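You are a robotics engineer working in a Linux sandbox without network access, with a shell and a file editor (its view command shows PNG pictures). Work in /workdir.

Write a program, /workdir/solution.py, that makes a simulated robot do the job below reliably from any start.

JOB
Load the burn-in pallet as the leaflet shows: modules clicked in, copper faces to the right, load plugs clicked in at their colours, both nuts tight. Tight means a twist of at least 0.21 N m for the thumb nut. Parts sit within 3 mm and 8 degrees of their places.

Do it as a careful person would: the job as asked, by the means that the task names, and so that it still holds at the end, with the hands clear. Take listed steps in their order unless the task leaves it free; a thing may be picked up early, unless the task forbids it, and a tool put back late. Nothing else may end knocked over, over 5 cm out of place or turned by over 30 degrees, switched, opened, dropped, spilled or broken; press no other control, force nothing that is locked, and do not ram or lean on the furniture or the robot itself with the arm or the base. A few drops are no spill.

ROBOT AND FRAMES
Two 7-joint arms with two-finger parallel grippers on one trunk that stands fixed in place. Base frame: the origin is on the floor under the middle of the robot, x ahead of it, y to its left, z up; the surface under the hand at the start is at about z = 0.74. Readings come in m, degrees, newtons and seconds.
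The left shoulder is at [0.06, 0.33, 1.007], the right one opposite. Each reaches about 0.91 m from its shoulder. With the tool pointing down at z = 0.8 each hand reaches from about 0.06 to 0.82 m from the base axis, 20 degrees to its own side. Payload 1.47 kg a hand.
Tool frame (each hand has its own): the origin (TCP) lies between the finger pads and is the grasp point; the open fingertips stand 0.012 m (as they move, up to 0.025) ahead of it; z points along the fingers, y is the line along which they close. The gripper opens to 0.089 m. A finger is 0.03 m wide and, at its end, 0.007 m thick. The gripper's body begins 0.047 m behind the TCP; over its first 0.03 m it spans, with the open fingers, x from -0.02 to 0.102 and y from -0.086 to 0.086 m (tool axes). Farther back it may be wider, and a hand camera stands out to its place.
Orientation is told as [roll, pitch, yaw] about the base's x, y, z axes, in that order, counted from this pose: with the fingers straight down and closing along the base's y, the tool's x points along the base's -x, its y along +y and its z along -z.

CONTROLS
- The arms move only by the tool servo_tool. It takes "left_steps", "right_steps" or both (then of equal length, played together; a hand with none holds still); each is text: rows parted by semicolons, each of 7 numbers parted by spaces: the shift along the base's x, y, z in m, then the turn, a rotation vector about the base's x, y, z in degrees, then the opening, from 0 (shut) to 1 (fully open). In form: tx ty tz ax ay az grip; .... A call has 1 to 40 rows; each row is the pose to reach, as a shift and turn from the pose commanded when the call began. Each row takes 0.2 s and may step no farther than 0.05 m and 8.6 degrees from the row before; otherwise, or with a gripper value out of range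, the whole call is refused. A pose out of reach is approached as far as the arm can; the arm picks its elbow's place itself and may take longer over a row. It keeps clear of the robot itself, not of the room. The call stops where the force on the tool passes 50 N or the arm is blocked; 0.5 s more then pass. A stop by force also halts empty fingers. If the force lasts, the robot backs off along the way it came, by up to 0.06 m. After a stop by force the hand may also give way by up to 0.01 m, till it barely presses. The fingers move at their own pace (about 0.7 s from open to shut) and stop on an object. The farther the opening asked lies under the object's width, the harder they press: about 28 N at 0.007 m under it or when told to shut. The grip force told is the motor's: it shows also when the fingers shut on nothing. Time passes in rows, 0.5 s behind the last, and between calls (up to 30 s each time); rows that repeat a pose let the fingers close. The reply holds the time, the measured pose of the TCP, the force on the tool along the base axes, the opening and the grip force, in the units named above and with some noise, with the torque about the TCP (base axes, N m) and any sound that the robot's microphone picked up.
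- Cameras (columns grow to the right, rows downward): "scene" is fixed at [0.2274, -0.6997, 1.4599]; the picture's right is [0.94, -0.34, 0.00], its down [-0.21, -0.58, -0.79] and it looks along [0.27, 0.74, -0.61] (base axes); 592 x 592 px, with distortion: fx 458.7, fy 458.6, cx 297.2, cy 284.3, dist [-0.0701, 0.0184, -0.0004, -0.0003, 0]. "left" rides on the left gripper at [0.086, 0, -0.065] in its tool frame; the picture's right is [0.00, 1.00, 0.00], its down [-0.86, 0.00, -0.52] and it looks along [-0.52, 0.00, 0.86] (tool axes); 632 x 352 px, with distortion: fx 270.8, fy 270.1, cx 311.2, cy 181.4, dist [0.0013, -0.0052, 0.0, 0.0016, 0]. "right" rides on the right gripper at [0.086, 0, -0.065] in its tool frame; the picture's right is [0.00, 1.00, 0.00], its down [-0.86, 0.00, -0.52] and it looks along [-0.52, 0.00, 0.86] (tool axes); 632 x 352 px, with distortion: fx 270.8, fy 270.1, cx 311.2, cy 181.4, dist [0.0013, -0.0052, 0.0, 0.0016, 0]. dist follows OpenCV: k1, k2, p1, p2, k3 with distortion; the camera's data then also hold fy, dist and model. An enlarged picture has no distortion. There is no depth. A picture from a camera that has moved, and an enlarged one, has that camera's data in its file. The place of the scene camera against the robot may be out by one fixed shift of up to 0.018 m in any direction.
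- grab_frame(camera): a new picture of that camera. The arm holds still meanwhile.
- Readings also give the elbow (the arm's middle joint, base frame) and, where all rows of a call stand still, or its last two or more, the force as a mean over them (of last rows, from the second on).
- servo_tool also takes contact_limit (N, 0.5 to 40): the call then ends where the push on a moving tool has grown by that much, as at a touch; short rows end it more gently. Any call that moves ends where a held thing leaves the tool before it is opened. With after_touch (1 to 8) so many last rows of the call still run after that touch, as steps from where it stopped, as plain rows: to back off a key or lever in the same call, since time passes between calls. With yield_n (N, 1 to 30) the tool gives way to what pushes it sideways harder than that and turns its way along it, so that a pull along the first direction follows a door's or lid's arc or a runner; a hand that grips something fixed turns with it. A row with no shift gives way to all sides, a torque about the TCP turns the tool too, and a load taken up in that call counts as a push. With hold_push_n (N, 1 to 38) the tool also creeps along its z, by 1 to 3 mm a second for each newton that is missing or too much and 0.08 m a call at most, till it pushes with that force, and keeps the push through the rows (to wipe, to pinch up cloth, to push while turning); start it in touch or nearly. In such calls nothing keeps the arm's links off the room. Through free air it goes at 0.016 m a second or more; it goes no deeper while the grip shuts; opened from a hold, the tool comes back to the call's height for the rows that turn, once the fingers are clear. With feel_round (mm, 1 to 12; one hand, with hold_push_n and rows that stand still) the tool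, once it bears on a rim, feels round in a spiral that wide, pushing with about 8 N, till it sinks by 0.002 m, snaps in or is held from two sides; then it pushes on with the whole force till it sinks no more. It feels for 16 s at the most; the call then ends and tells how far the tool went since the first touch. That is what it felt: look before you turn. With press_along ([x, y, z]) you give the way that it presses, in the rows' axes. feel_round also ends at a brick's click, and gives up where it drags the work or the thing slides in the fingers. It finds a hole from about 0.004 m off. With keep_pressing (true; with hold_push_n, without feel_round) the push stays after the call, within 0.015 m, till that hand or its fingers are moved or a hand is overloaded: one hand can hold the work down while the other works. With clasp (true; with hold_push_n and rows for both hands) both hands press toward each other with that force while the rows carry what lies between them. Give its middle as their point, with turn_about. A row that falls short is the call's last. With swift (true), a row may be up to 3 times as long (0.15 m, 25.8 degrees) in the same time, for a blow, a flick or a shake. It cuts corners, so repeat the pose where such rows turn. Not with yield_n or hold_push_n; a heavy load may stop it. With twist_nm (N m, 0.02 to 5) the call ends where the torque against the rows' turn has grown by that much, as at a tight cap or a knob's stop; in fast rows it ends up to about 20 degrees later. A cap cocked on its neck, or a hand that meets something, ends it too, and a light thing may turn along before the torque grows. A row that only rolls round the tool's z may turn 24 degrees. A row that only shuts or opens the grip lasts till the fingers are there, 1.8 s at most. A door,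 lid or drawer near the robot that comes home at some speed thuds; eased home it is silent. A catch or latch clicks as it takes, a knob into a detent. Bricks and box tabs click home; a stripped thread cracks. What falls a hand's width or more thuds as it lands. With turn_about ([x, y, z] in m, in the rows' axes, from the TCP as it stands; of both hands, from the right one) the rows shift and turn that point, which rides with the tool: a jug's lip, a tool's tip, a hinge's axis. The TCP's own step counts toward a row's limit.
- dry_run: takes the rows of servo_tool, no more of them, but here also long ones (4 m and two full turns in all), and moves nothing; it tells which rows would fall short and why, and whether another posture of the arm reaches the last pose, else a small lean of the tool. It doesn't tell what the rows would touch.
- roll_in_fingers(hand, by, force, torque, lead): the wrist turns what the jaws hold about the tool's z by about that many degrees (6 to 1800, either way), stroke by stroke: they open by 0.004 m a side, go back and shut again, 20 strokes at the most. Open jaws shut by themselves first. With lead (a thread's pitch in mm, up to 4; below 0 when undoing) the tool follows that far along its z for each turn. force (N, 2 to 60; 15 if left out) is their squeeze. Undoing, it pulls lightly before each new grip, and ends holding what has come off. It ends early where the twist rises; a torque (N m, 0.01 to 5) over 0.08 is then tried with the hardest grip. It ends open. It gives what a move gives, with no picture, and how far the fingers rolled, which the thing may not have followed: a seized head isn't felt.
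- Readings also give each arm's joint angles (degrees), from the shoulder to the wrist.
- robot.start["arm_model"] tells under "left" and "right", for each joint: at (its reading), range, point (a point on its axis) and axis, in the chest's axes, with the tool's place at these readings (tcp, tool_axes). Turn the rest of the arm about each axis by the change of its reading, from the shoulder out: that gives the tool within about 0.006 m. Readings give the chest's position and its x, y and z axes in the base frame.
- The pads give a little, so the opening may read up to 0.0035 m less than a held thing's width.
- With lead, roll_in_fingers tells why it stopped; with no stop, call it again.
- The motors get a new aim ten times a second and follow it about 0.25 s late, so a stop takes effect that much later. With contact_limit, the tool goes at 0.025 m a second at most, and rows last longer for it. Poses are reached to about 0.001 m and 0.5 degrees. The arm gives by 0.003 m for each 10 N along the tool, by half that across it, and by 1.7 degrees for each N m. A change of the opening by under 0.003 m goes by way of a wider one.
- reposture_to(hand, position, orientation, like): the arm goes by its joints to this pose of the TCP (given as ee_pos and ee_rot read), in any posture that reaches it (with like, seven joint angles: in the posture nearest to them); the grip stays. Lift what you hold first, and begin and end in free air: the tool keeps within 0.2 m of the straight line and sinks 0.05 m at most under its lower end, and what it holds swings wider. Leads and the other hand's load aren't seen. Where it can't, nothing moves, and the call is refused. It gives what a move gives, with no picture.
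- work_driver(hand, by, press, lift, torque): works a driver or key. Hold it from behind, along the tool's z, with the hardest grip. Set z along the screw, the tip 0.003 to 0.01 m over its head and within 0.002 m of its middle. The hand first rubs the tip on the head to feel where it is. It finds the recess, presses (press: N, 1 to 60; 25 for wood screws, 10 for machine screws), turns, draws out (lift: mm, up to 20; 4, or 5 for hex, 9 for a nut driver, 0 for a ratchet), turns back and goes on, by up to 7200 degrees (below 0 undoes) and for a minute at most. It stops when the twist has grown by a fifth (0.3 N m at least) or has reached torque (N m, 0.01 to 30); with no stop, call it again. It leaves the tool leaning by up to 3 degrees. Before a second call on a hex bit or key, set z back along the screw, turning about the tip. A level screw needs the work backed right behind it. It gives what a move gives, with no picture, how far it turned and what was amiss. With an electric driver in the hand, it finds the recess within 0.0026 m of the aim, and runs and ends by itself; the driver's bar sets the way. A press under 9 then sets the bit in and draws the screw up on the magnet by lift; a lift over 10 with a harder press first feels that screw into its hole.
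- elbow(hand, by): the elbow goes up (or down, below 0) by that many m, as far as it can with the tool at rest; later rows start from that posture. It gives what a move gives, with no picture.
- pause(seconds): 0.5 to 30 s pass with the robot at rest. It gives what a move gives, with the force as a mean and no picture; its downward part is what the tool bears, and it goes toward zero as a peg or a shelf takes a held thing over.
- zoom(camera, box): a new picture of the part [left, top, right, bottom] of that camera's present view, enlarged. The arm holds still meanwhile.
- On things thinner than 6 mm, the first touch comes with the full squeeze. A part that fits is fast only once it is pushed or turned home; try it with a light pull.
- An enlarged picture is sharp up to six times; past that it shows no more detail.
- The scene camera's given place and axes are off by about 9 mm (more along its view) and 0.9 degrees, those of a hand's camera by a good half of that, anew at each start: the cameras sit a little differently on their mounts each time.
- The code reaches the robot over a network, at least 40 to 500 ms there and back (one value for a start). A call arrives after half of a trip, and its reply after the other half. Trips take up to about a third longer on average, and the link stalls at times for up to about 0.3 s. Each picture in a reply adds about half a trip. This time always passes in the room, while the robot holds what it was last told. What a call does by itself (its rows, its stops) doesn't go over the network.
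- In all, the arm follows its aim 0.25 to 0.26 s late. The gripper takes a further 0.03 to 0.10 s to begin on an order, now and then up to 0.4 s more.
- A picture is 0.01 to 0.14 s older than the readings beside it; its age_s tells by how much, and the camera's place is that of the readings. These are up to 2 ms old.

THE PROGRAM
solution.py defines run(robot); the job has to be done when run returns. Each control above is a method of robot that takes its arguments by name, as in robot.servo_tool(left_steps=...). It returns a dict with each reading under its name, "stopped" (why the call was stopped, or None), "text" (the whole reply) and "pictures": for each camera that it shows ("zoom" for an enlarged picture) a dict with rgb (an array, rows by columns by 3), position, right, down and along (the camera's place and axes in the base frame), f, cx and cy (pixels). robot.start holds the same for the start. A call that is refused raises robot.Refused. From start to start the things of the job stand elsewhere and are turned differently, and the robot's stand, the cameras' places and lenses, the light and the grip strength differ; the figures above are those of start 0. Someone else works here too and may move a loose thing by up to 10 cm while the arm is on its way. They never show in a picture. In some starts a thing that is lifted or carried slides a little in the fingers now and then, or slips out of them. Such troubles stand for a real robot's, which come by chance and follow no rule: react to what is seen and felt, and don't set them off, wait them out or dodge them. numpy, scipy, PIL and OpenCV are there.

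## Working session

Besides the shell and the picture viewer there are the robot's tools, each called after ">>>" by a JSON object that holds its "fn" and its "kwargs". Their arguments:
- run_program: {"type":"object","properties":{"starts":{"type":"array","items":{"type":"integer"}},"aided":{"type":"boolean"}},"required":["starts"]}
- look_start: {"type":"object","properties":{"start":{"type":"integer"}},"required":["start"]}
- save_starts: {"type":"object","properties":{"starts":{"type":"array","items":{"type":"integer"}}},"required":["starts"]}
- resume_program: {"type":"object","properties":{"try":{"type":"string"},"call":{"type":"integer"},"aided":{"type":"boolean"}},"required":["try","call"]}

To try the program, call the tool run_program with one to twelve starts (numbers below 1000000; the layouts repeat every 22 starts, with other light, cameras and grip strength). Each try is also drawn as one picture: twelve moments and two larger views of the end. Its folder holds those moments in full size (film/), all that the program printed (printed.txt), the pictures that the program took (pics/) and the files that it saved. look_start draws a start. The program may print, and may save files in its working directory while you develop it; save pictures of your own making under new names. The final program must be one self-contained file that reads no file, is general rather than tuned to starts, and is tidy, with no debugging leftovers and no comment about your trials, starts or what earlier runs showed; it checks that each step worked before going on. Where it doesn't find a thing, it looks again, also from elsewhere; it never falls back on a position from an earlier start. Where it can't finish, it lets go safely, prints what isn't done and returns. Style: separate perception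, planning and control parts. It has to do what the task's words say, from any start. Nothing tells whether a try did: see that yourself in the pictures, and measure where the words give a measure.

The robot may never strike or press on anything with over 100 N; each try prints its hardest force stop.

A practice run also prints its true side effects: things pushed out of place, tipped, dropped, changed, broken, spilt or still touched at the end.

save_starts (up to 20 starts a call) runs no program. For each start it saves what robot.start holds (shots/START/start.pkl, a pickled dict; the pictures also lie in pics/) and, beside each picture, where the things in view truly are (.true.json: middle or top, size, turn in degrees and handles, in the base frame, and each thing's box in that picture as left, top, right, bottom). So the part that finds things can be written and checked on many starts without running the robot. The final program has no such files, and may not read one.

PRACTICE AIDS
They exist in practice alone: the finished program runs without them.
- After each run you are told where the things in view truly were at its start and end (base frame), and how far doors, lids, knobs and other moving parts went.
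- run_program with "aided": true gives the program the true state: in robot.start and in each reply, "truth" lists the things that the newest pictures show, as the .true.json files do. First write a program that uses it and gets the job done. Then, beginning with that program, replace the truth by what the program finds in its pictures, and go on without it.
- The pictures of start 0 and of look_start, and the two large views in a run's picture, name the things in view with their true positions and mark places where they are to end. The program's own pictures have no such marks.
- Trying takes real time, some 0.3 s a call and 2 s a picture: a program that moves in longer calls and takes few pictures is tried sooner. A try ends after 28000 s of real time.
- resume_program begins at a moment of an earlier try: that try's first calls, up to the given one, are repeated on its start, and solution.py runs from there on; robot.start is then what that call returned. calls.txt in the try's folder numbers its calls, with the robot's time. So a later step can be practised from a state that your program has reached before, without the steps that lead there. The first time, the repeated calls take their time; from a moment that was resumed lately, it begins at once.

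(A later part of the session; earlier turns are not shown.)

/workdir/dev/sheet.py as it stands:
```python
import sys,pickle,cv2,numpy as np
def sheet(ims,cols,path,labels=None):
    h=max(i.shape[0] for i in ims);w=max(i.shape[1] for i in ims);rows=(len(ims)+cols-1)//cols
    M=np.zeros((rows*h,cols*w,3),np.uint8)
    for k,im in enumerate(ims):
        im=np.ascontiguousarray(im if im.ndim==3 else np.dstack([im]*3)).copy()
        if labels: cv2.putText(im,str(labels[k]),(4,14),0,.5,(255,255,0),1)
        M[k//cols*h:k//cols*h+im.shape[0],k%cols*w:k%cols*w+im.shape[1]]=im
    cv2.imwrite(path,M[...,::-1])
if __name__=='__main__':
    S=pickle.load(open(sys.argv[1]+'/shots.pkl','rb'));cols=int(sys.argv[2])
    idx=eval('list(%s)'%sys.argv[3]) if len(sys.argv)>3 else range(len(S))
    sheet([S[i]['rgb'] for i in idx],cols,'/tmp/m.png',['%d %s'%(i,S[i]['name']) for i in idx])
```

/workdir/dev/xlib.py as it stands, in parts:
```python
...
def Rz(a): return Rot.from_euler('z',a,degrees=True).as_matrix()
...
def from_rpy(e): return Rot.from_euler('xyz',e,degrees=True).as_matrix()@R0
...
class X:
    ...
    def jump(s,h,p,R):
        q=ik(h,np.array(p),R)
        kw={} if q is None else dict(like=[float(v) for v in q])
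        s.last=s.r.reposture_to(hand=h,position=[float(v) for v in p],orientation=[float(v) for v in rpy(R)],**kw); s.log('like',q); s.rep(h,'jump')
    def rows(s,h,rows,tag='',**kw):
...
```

View /tmp/m1.png

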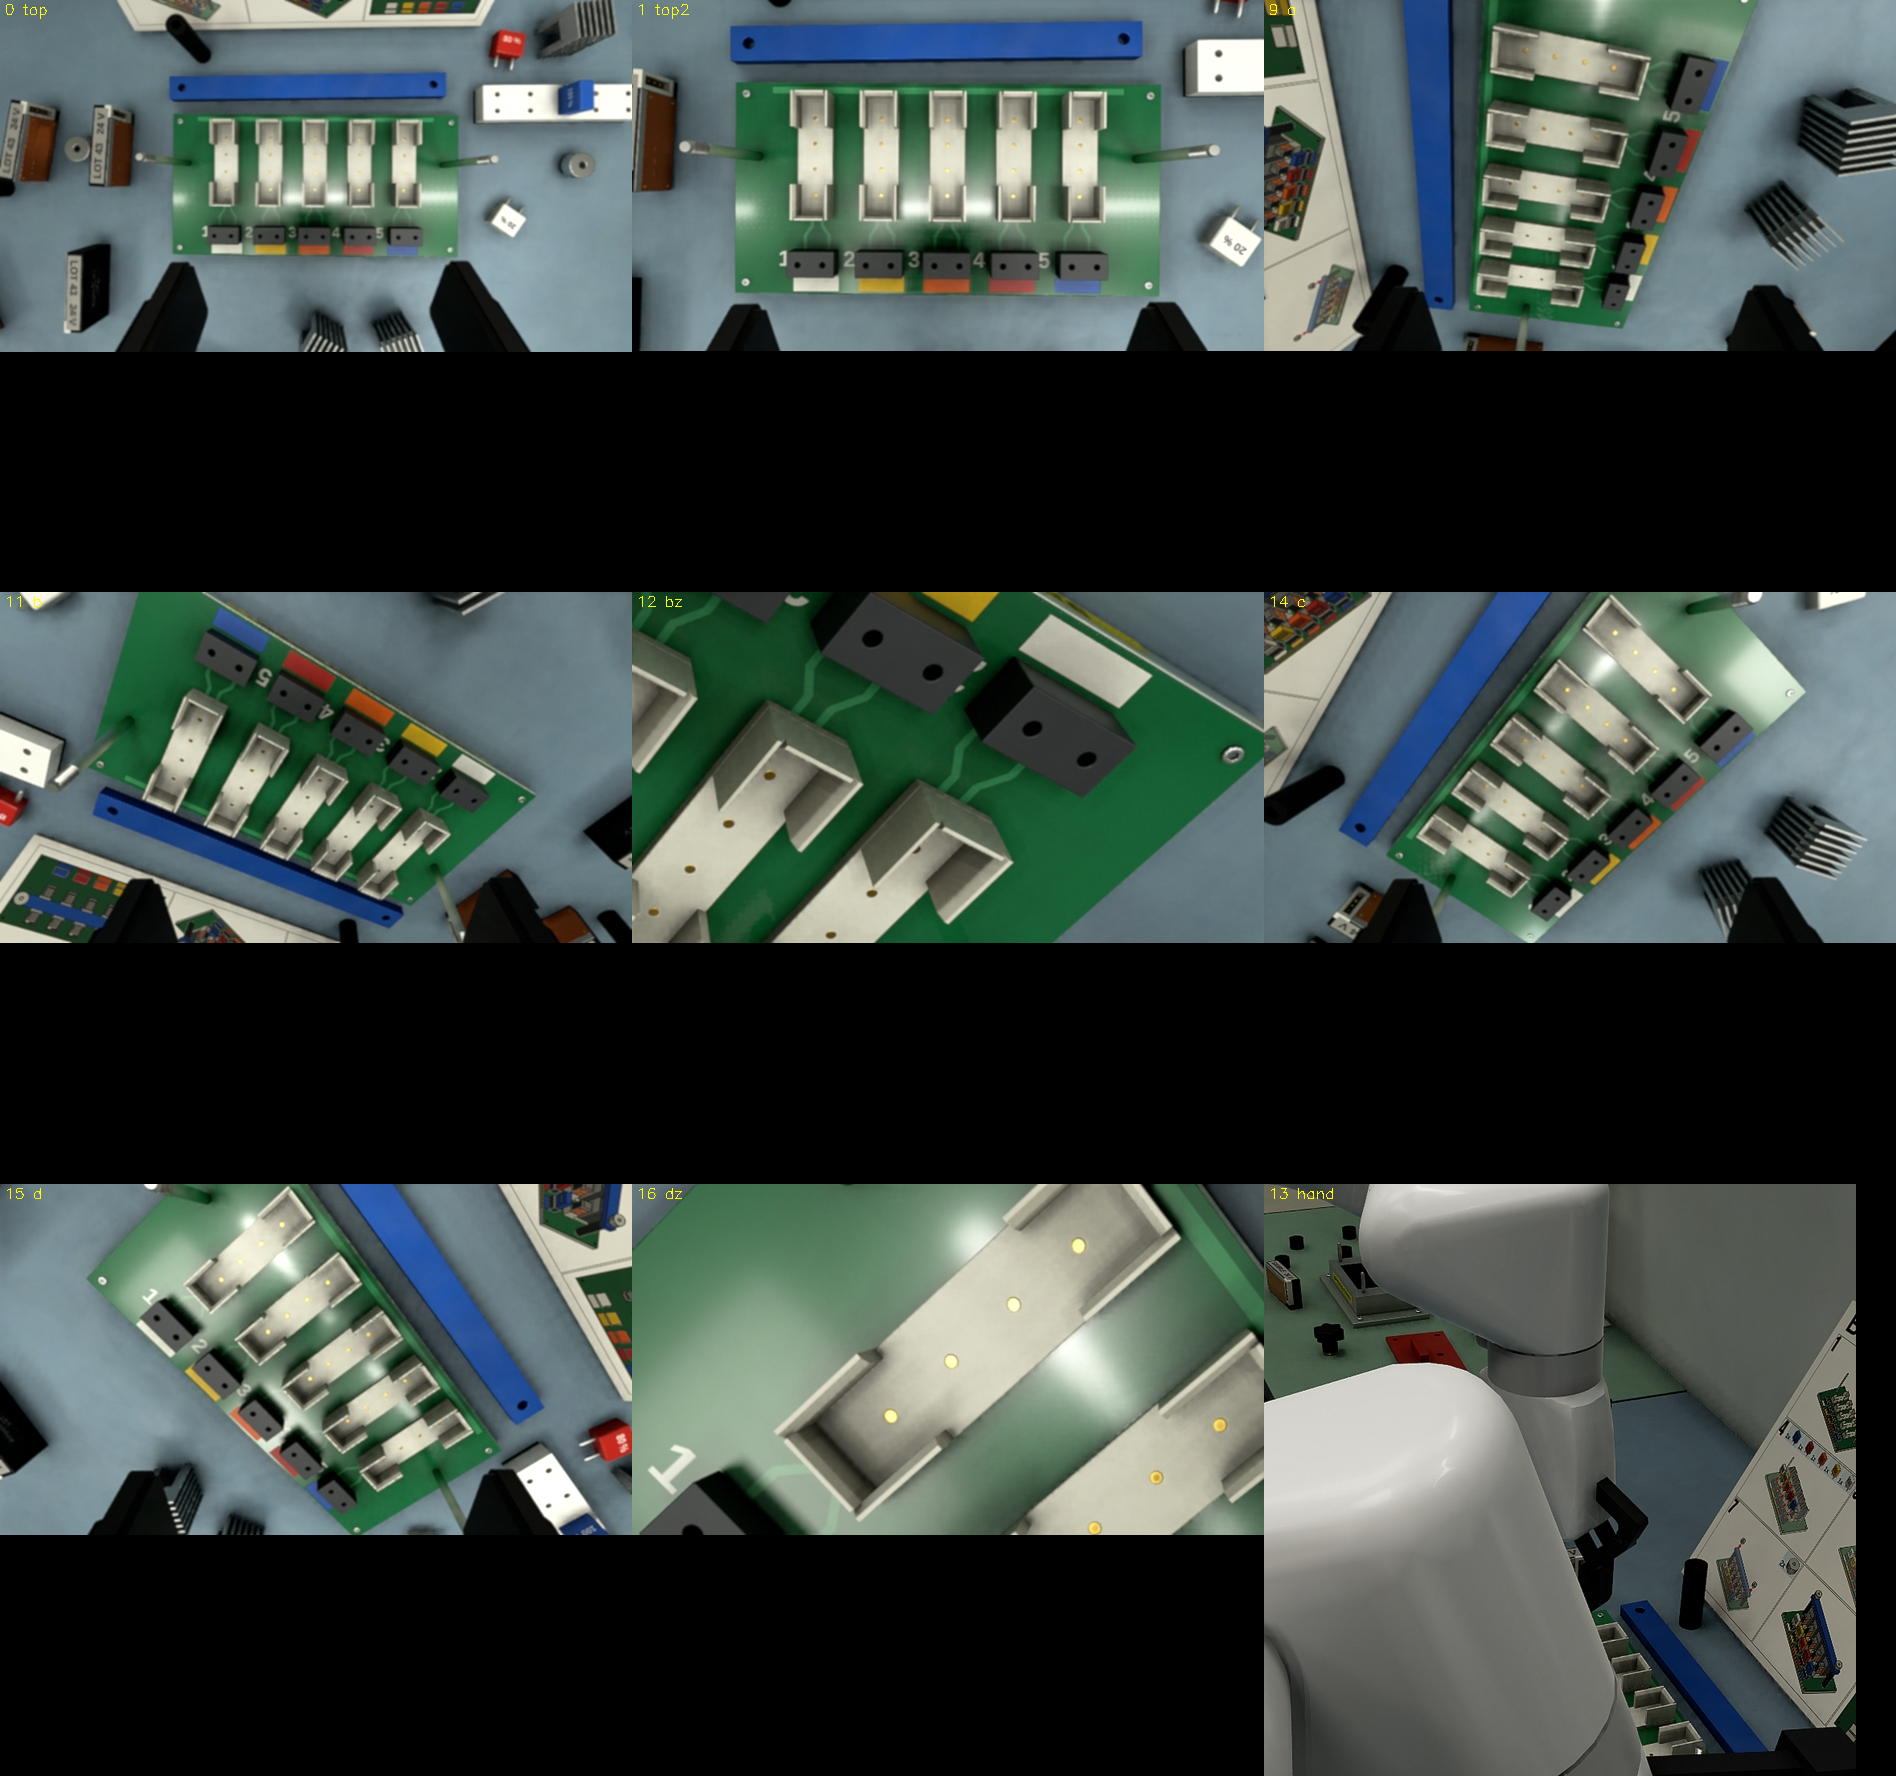

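View /tmp/m2.png

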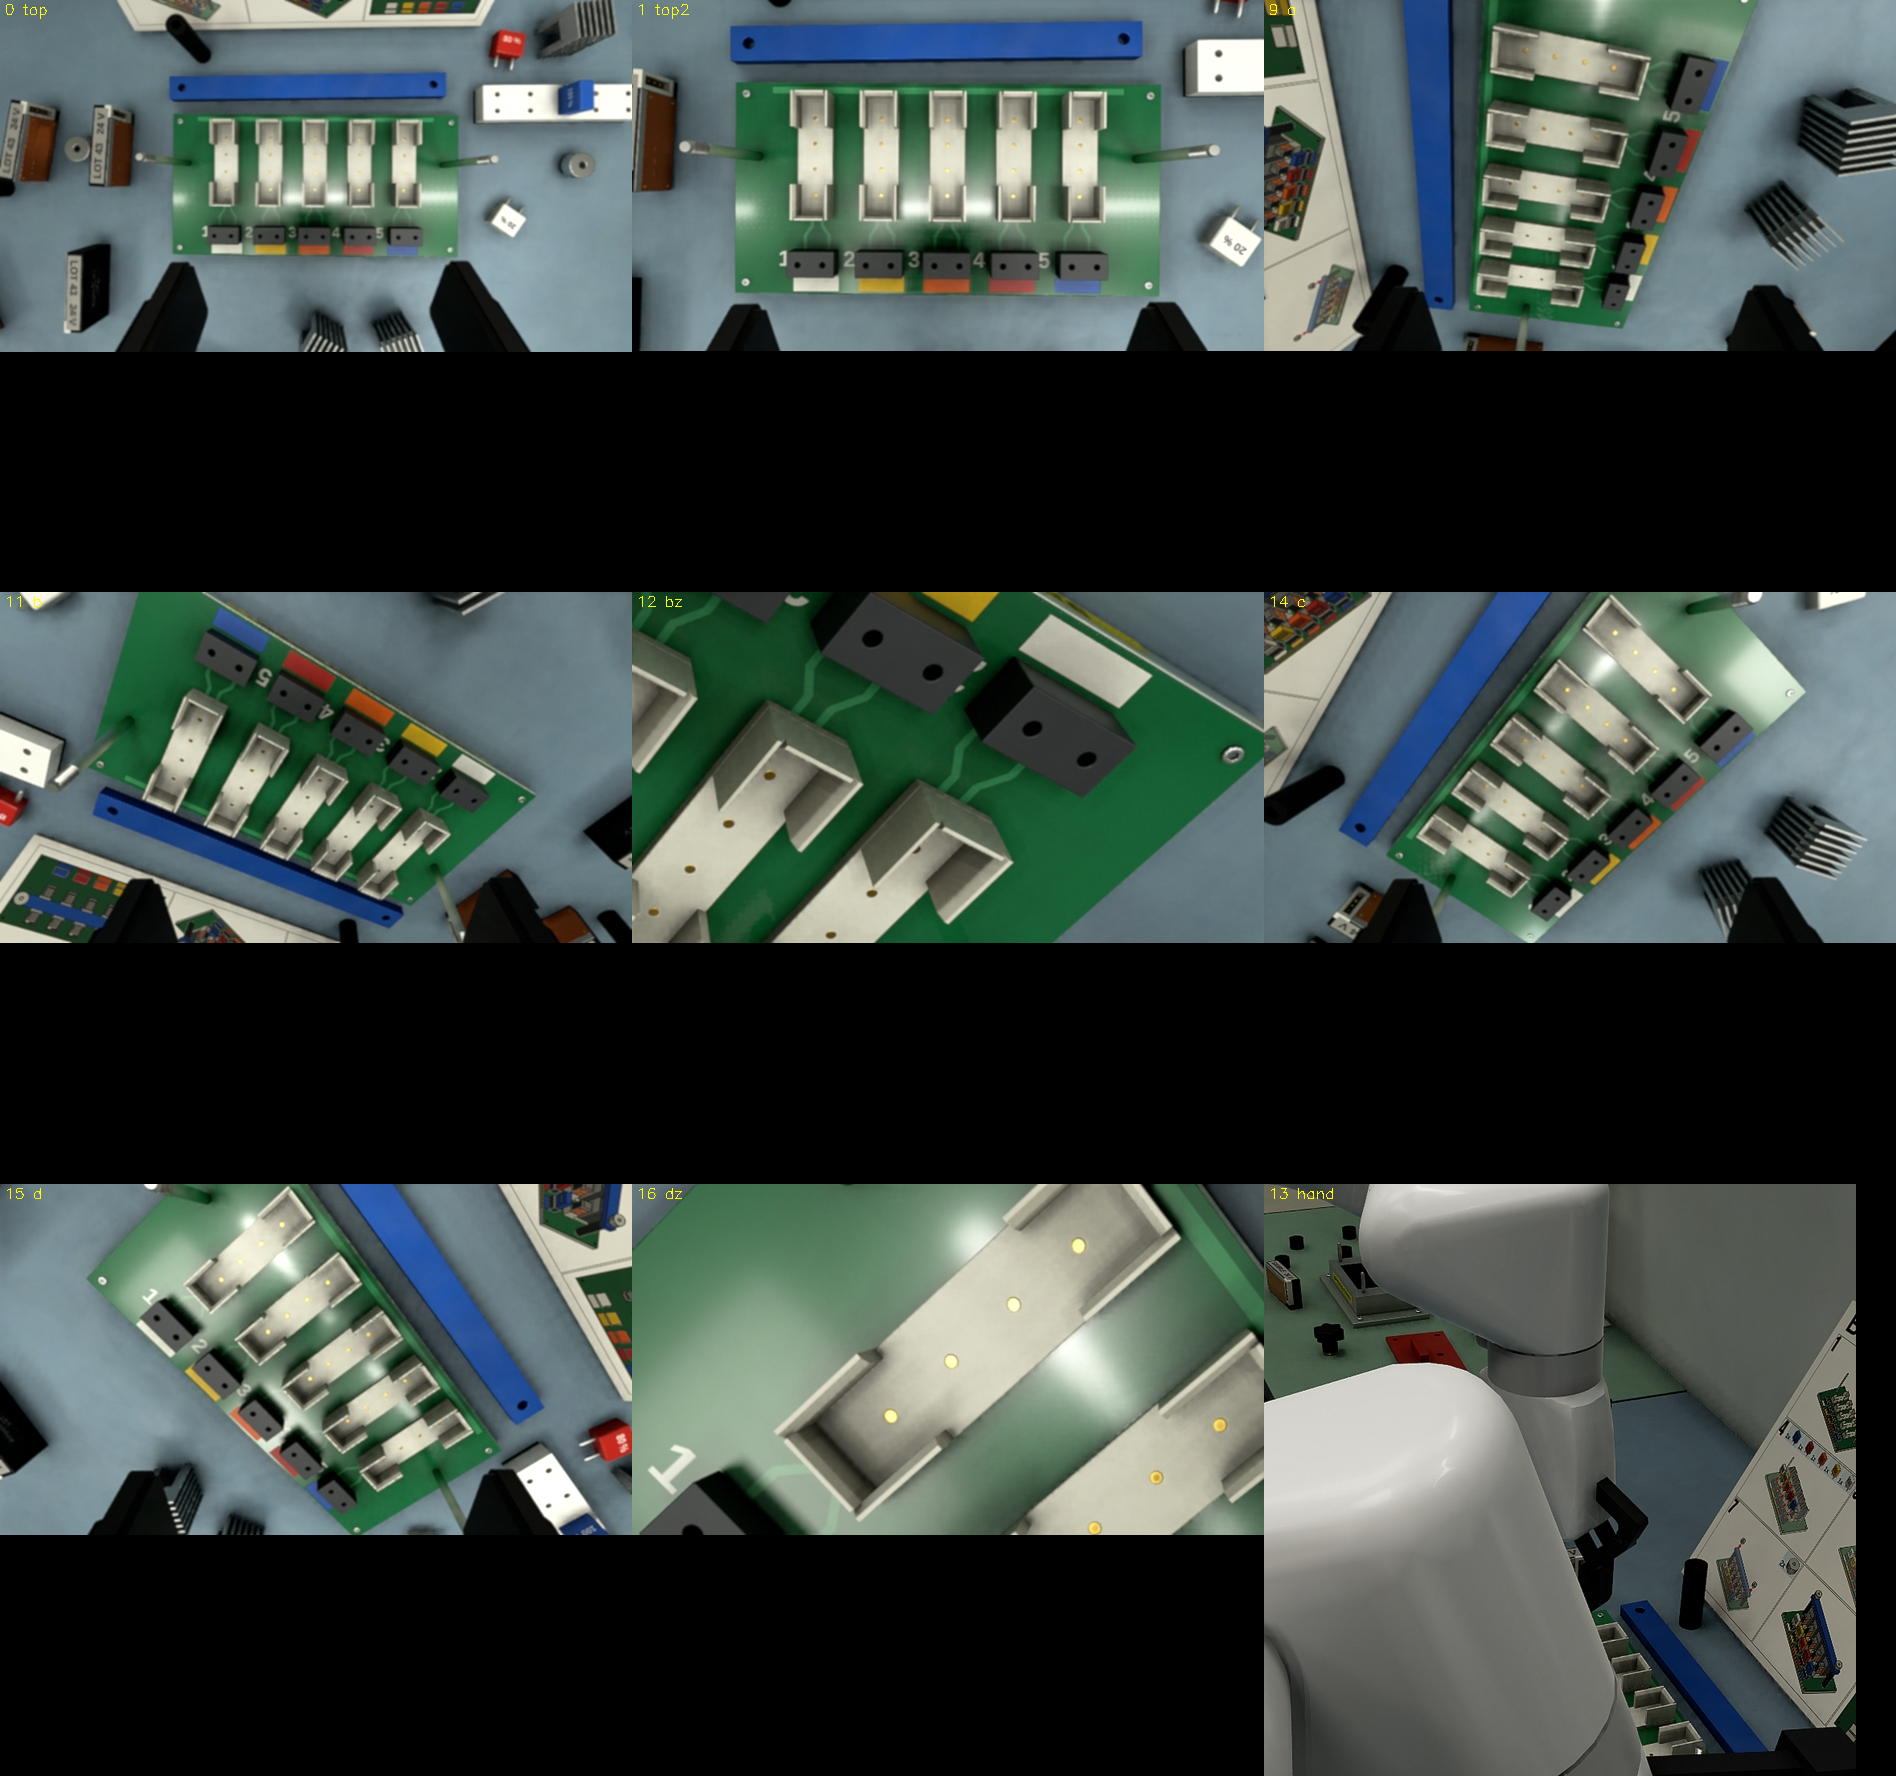

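```bash
cd /workdir; python3 dev/sheet.py runs/004_start0 3 "range(17,30)"
```

```text
(no output)
```

View /tmp/m.png

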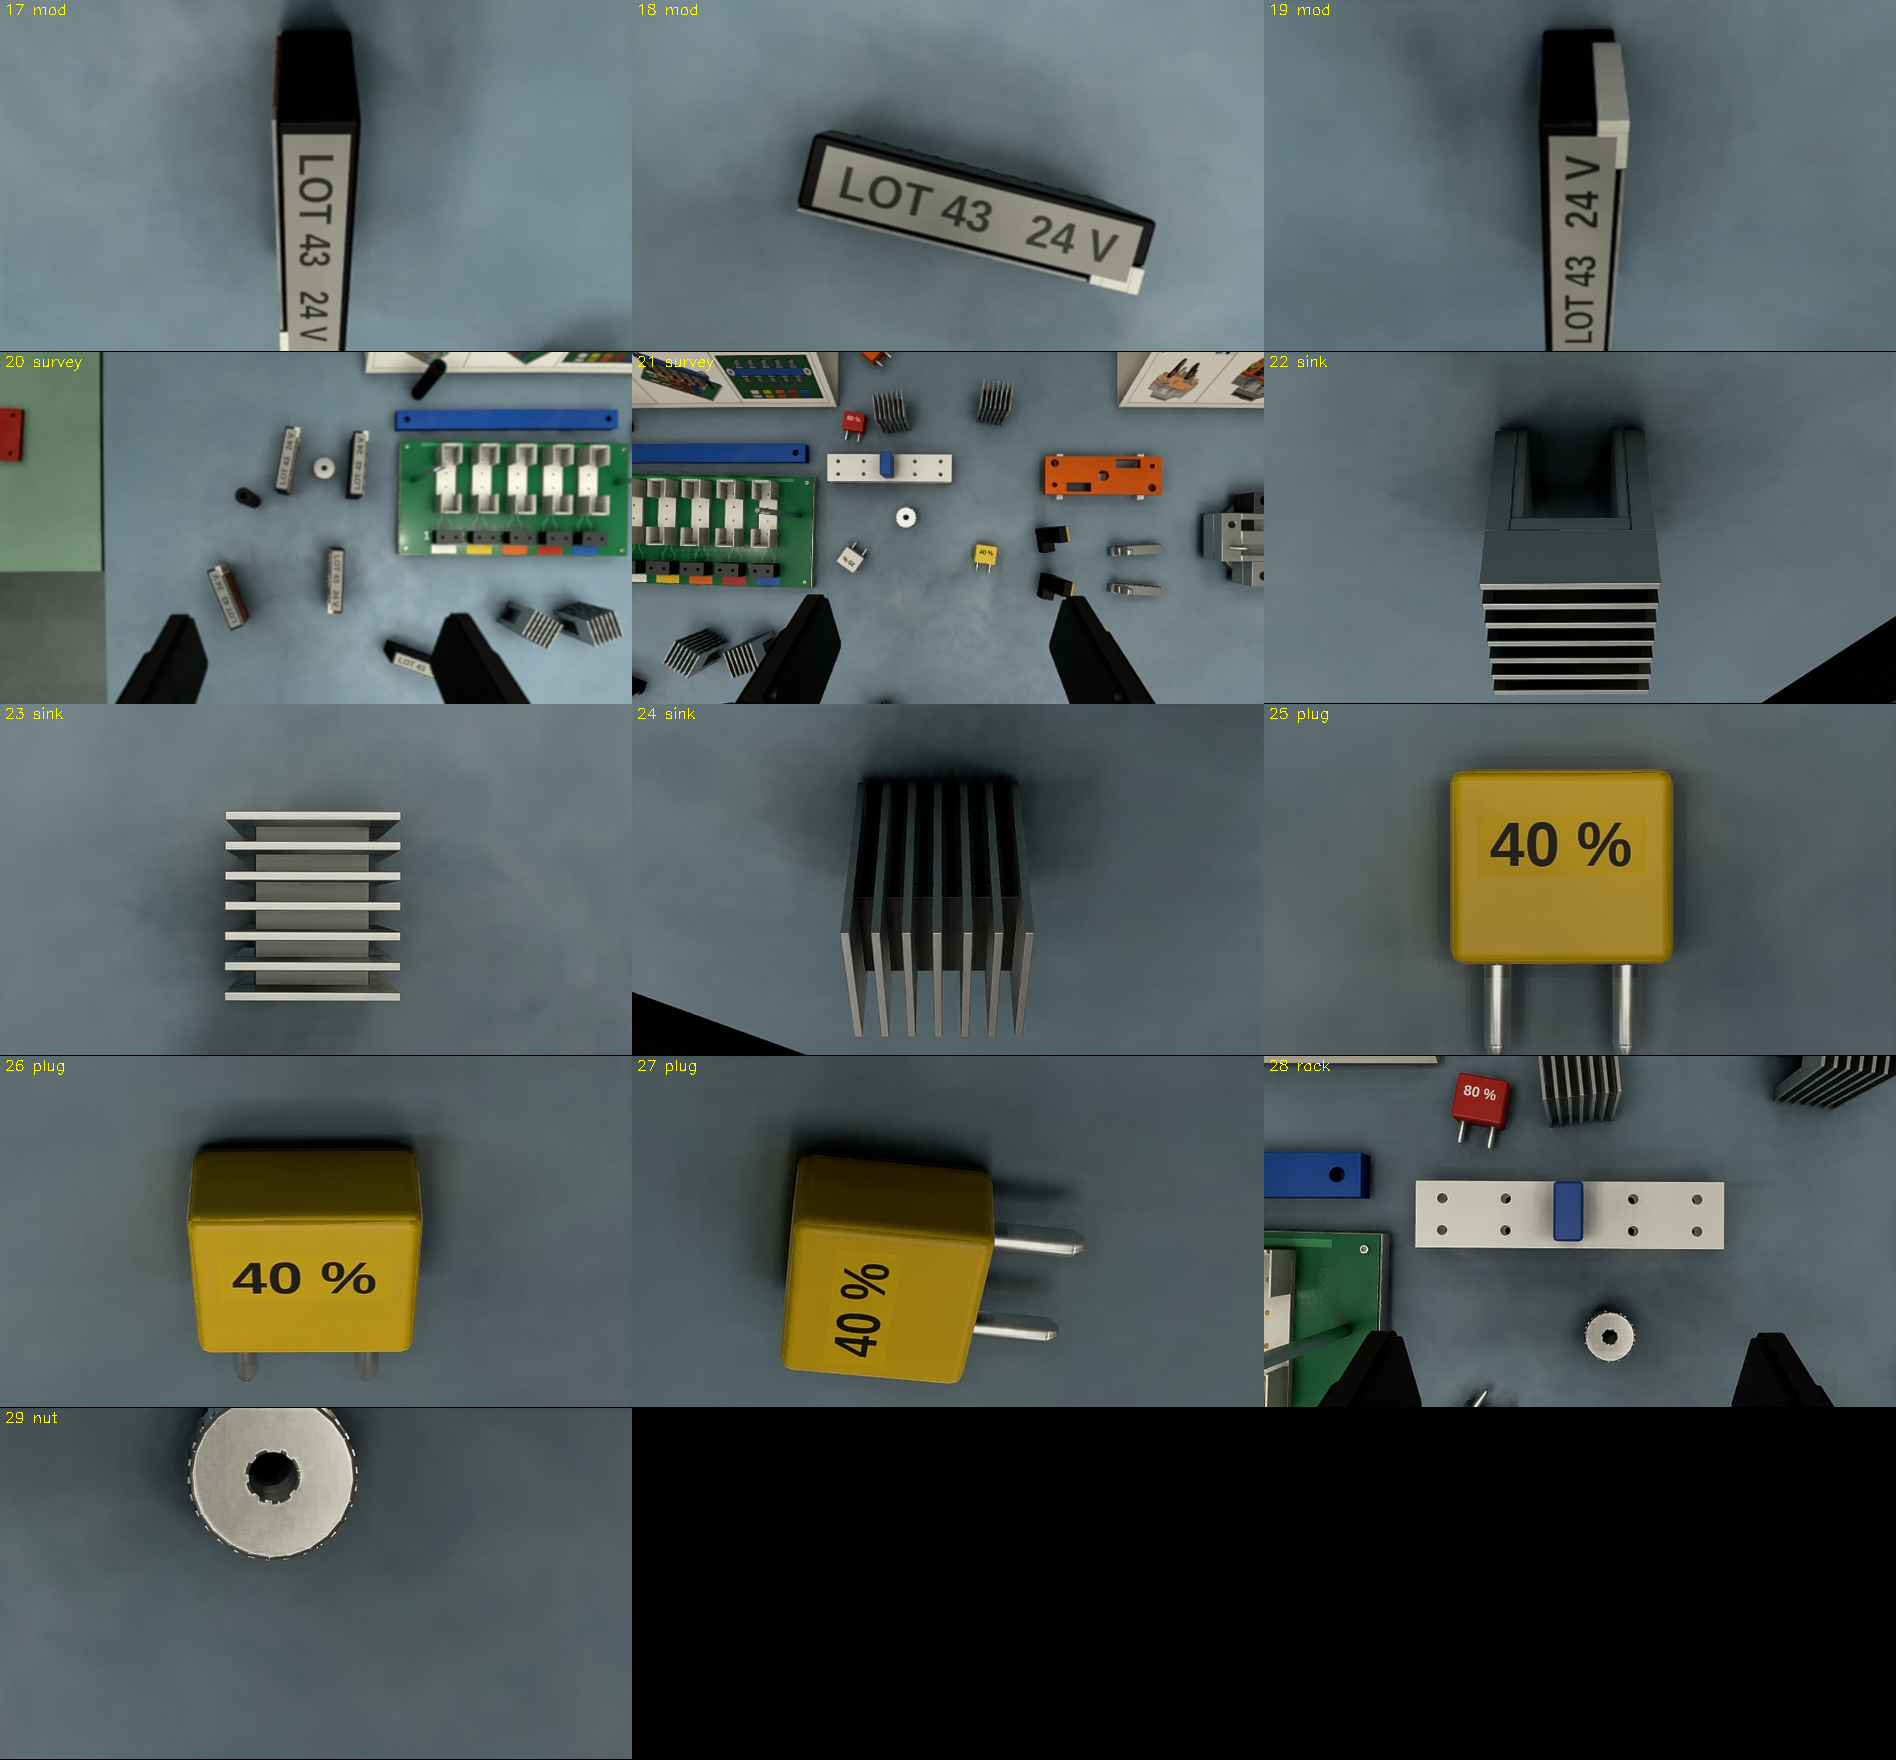

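```bash
cd /workdir; cat > dev/o1.py <<'EOF'
import sys; sys.path.insert(0,'dev')
from xlib import *
import cv2
S=pickle.load(open('runs/004_start0/shots.pkl','rb'))
for i,s in enumerate(S):
    if s['cam']=='scene': continue
    r=s['reading'];h=s['cam'];R=from_rpy(r[h+'_ee_rot']);p=np.array(r[h+'_ee_pos'])
    C=np.c_[s['right'],s['down'],s['along']]
    if i in (0,1,2,9,11,14,15,17,21,22,23,28): print(i,h,R.T@(s['position']-p),R.T@s['along'],R.T@s['right'],s['f'],s['cx'],s['cy'])
def ortho(s,o,yaw,z,xr,yr,res):
    X,Y=np.meshgrid(np.arange(xr[0],xr[1],res),np.arange(yr[1],yr[0],-res))
    P=np.dstack([X,Y,0*X+z])@Rz(yaw).T+o
    v=(P-s['position'])@np.c_[s['right'],s['down'],s['along']]
    return cv2.remap(s['rgb'],(s['cx']+s['f']*v[...,0]/v[...,2]).astype('f4'),(s['cy']+s['f']*v[...,1]/v[...,2]).astype('f4'),cv2.INTER_LINEAR)
ims=[ortho(S[i],np.array([.604,.122,.74]),-91,.008,(-.18,.18),(-.1,.1),.00025) for i in range(2,8)]
M=np.max(ims,0)*0
for im in ims: M=np.where(im.sum(2,keepdims=True)>0,im,M)
M=np.ascontiguousarray(M)
for x in range(-180,181,10): cv2.line(M,((x+180)*4,0),((x+180)*4,8),(255,255,0)); cv2.putText(M,str(x),((x+180)*4-10,20),0,.35,(255,255,0))
for y in range(-100,101,10): cv2.line(M,(0,(100-y)*4),(8,(100-y)*4),(255,255,0)); cv2.putText(M,str(y),(10,(100-y)*4+4),0,.35,(255,255,0))
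cv2.imwrite('/tmp/m.png',M[...,::-1])
EOF
python3 dev/o1.py
```

```text
0 left [ 0.0854  0.0007 -0.064 ] [-0.5174 -0.0001  0.8557] [-0.0013  1.     -0.0006] 270.8 311.2 181.4
1 left [ 0.0854  0.0007 -0.064 ] [-0.5175 -0.0001  0.8557] [-0.0012  1.     -0.0006] 403.4 310.0 183.5
2 left [ 0.0854  0.0007 -0.064 ] [-0.5174 -0.0001  0.8557] [-0.0013  1.     -0.0006] 939.3 -1.7 63.7
9 left [ 0.0869  0.0004 -0.0637] [-0.5163 -0.0004  0.8564] [-0.0012  1.     -0.0001] 348.8 311.1 182.5
11 left [ 0.0865 -0.0002 -0.0638] [-0.5161  0.0007  0.8565] [-0.0001  1.     -0.0009] 348.8 311.1 182.5
14 left [ 0.0865  0.0002 -0.0637] [-0.5175  0.0011  0.8557] [-0.0002  1.     -0.0015] 348.8 311.1 182.5
15 left [ 0.0857 -0.0002 -0.0638] [-0.5183  0.0001  0.8552] [-0.0006  0.9999 -0.0004] 348.8 311.1 182.5
17 left [ 0.0859 -0.0001 -0.0638] [-0.5169 -0.0004  0.8561] [-0.0004  1.0001  0.0001] 676.3 304.6 188.9
21 right [ 0.0863 -0.0004 -0.0644] [-0.5172  0.0008  0.8559] [-0.0007  1.     -0.0014] 270.8 311.2 181.4
22 right [ 0.0865 -0.0002 -0.0643] [-0.5175  0.0001  0.8556] [-0.001   1.     -0.0008] 802.7 302.2 191.6
23 right [ 0.0863 -0.0001 -0.0645] [-0.5178  0.0001  0.8555] [-0.0008  1.0001 -0.0006] 802.7 302.2 191.6
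28 right [ 0.0865 -0.     -0.0646] [-0.517  -0.0002  0.856 ] [0.0005 1.     0.0005] 403.4 310.0 183.5
```

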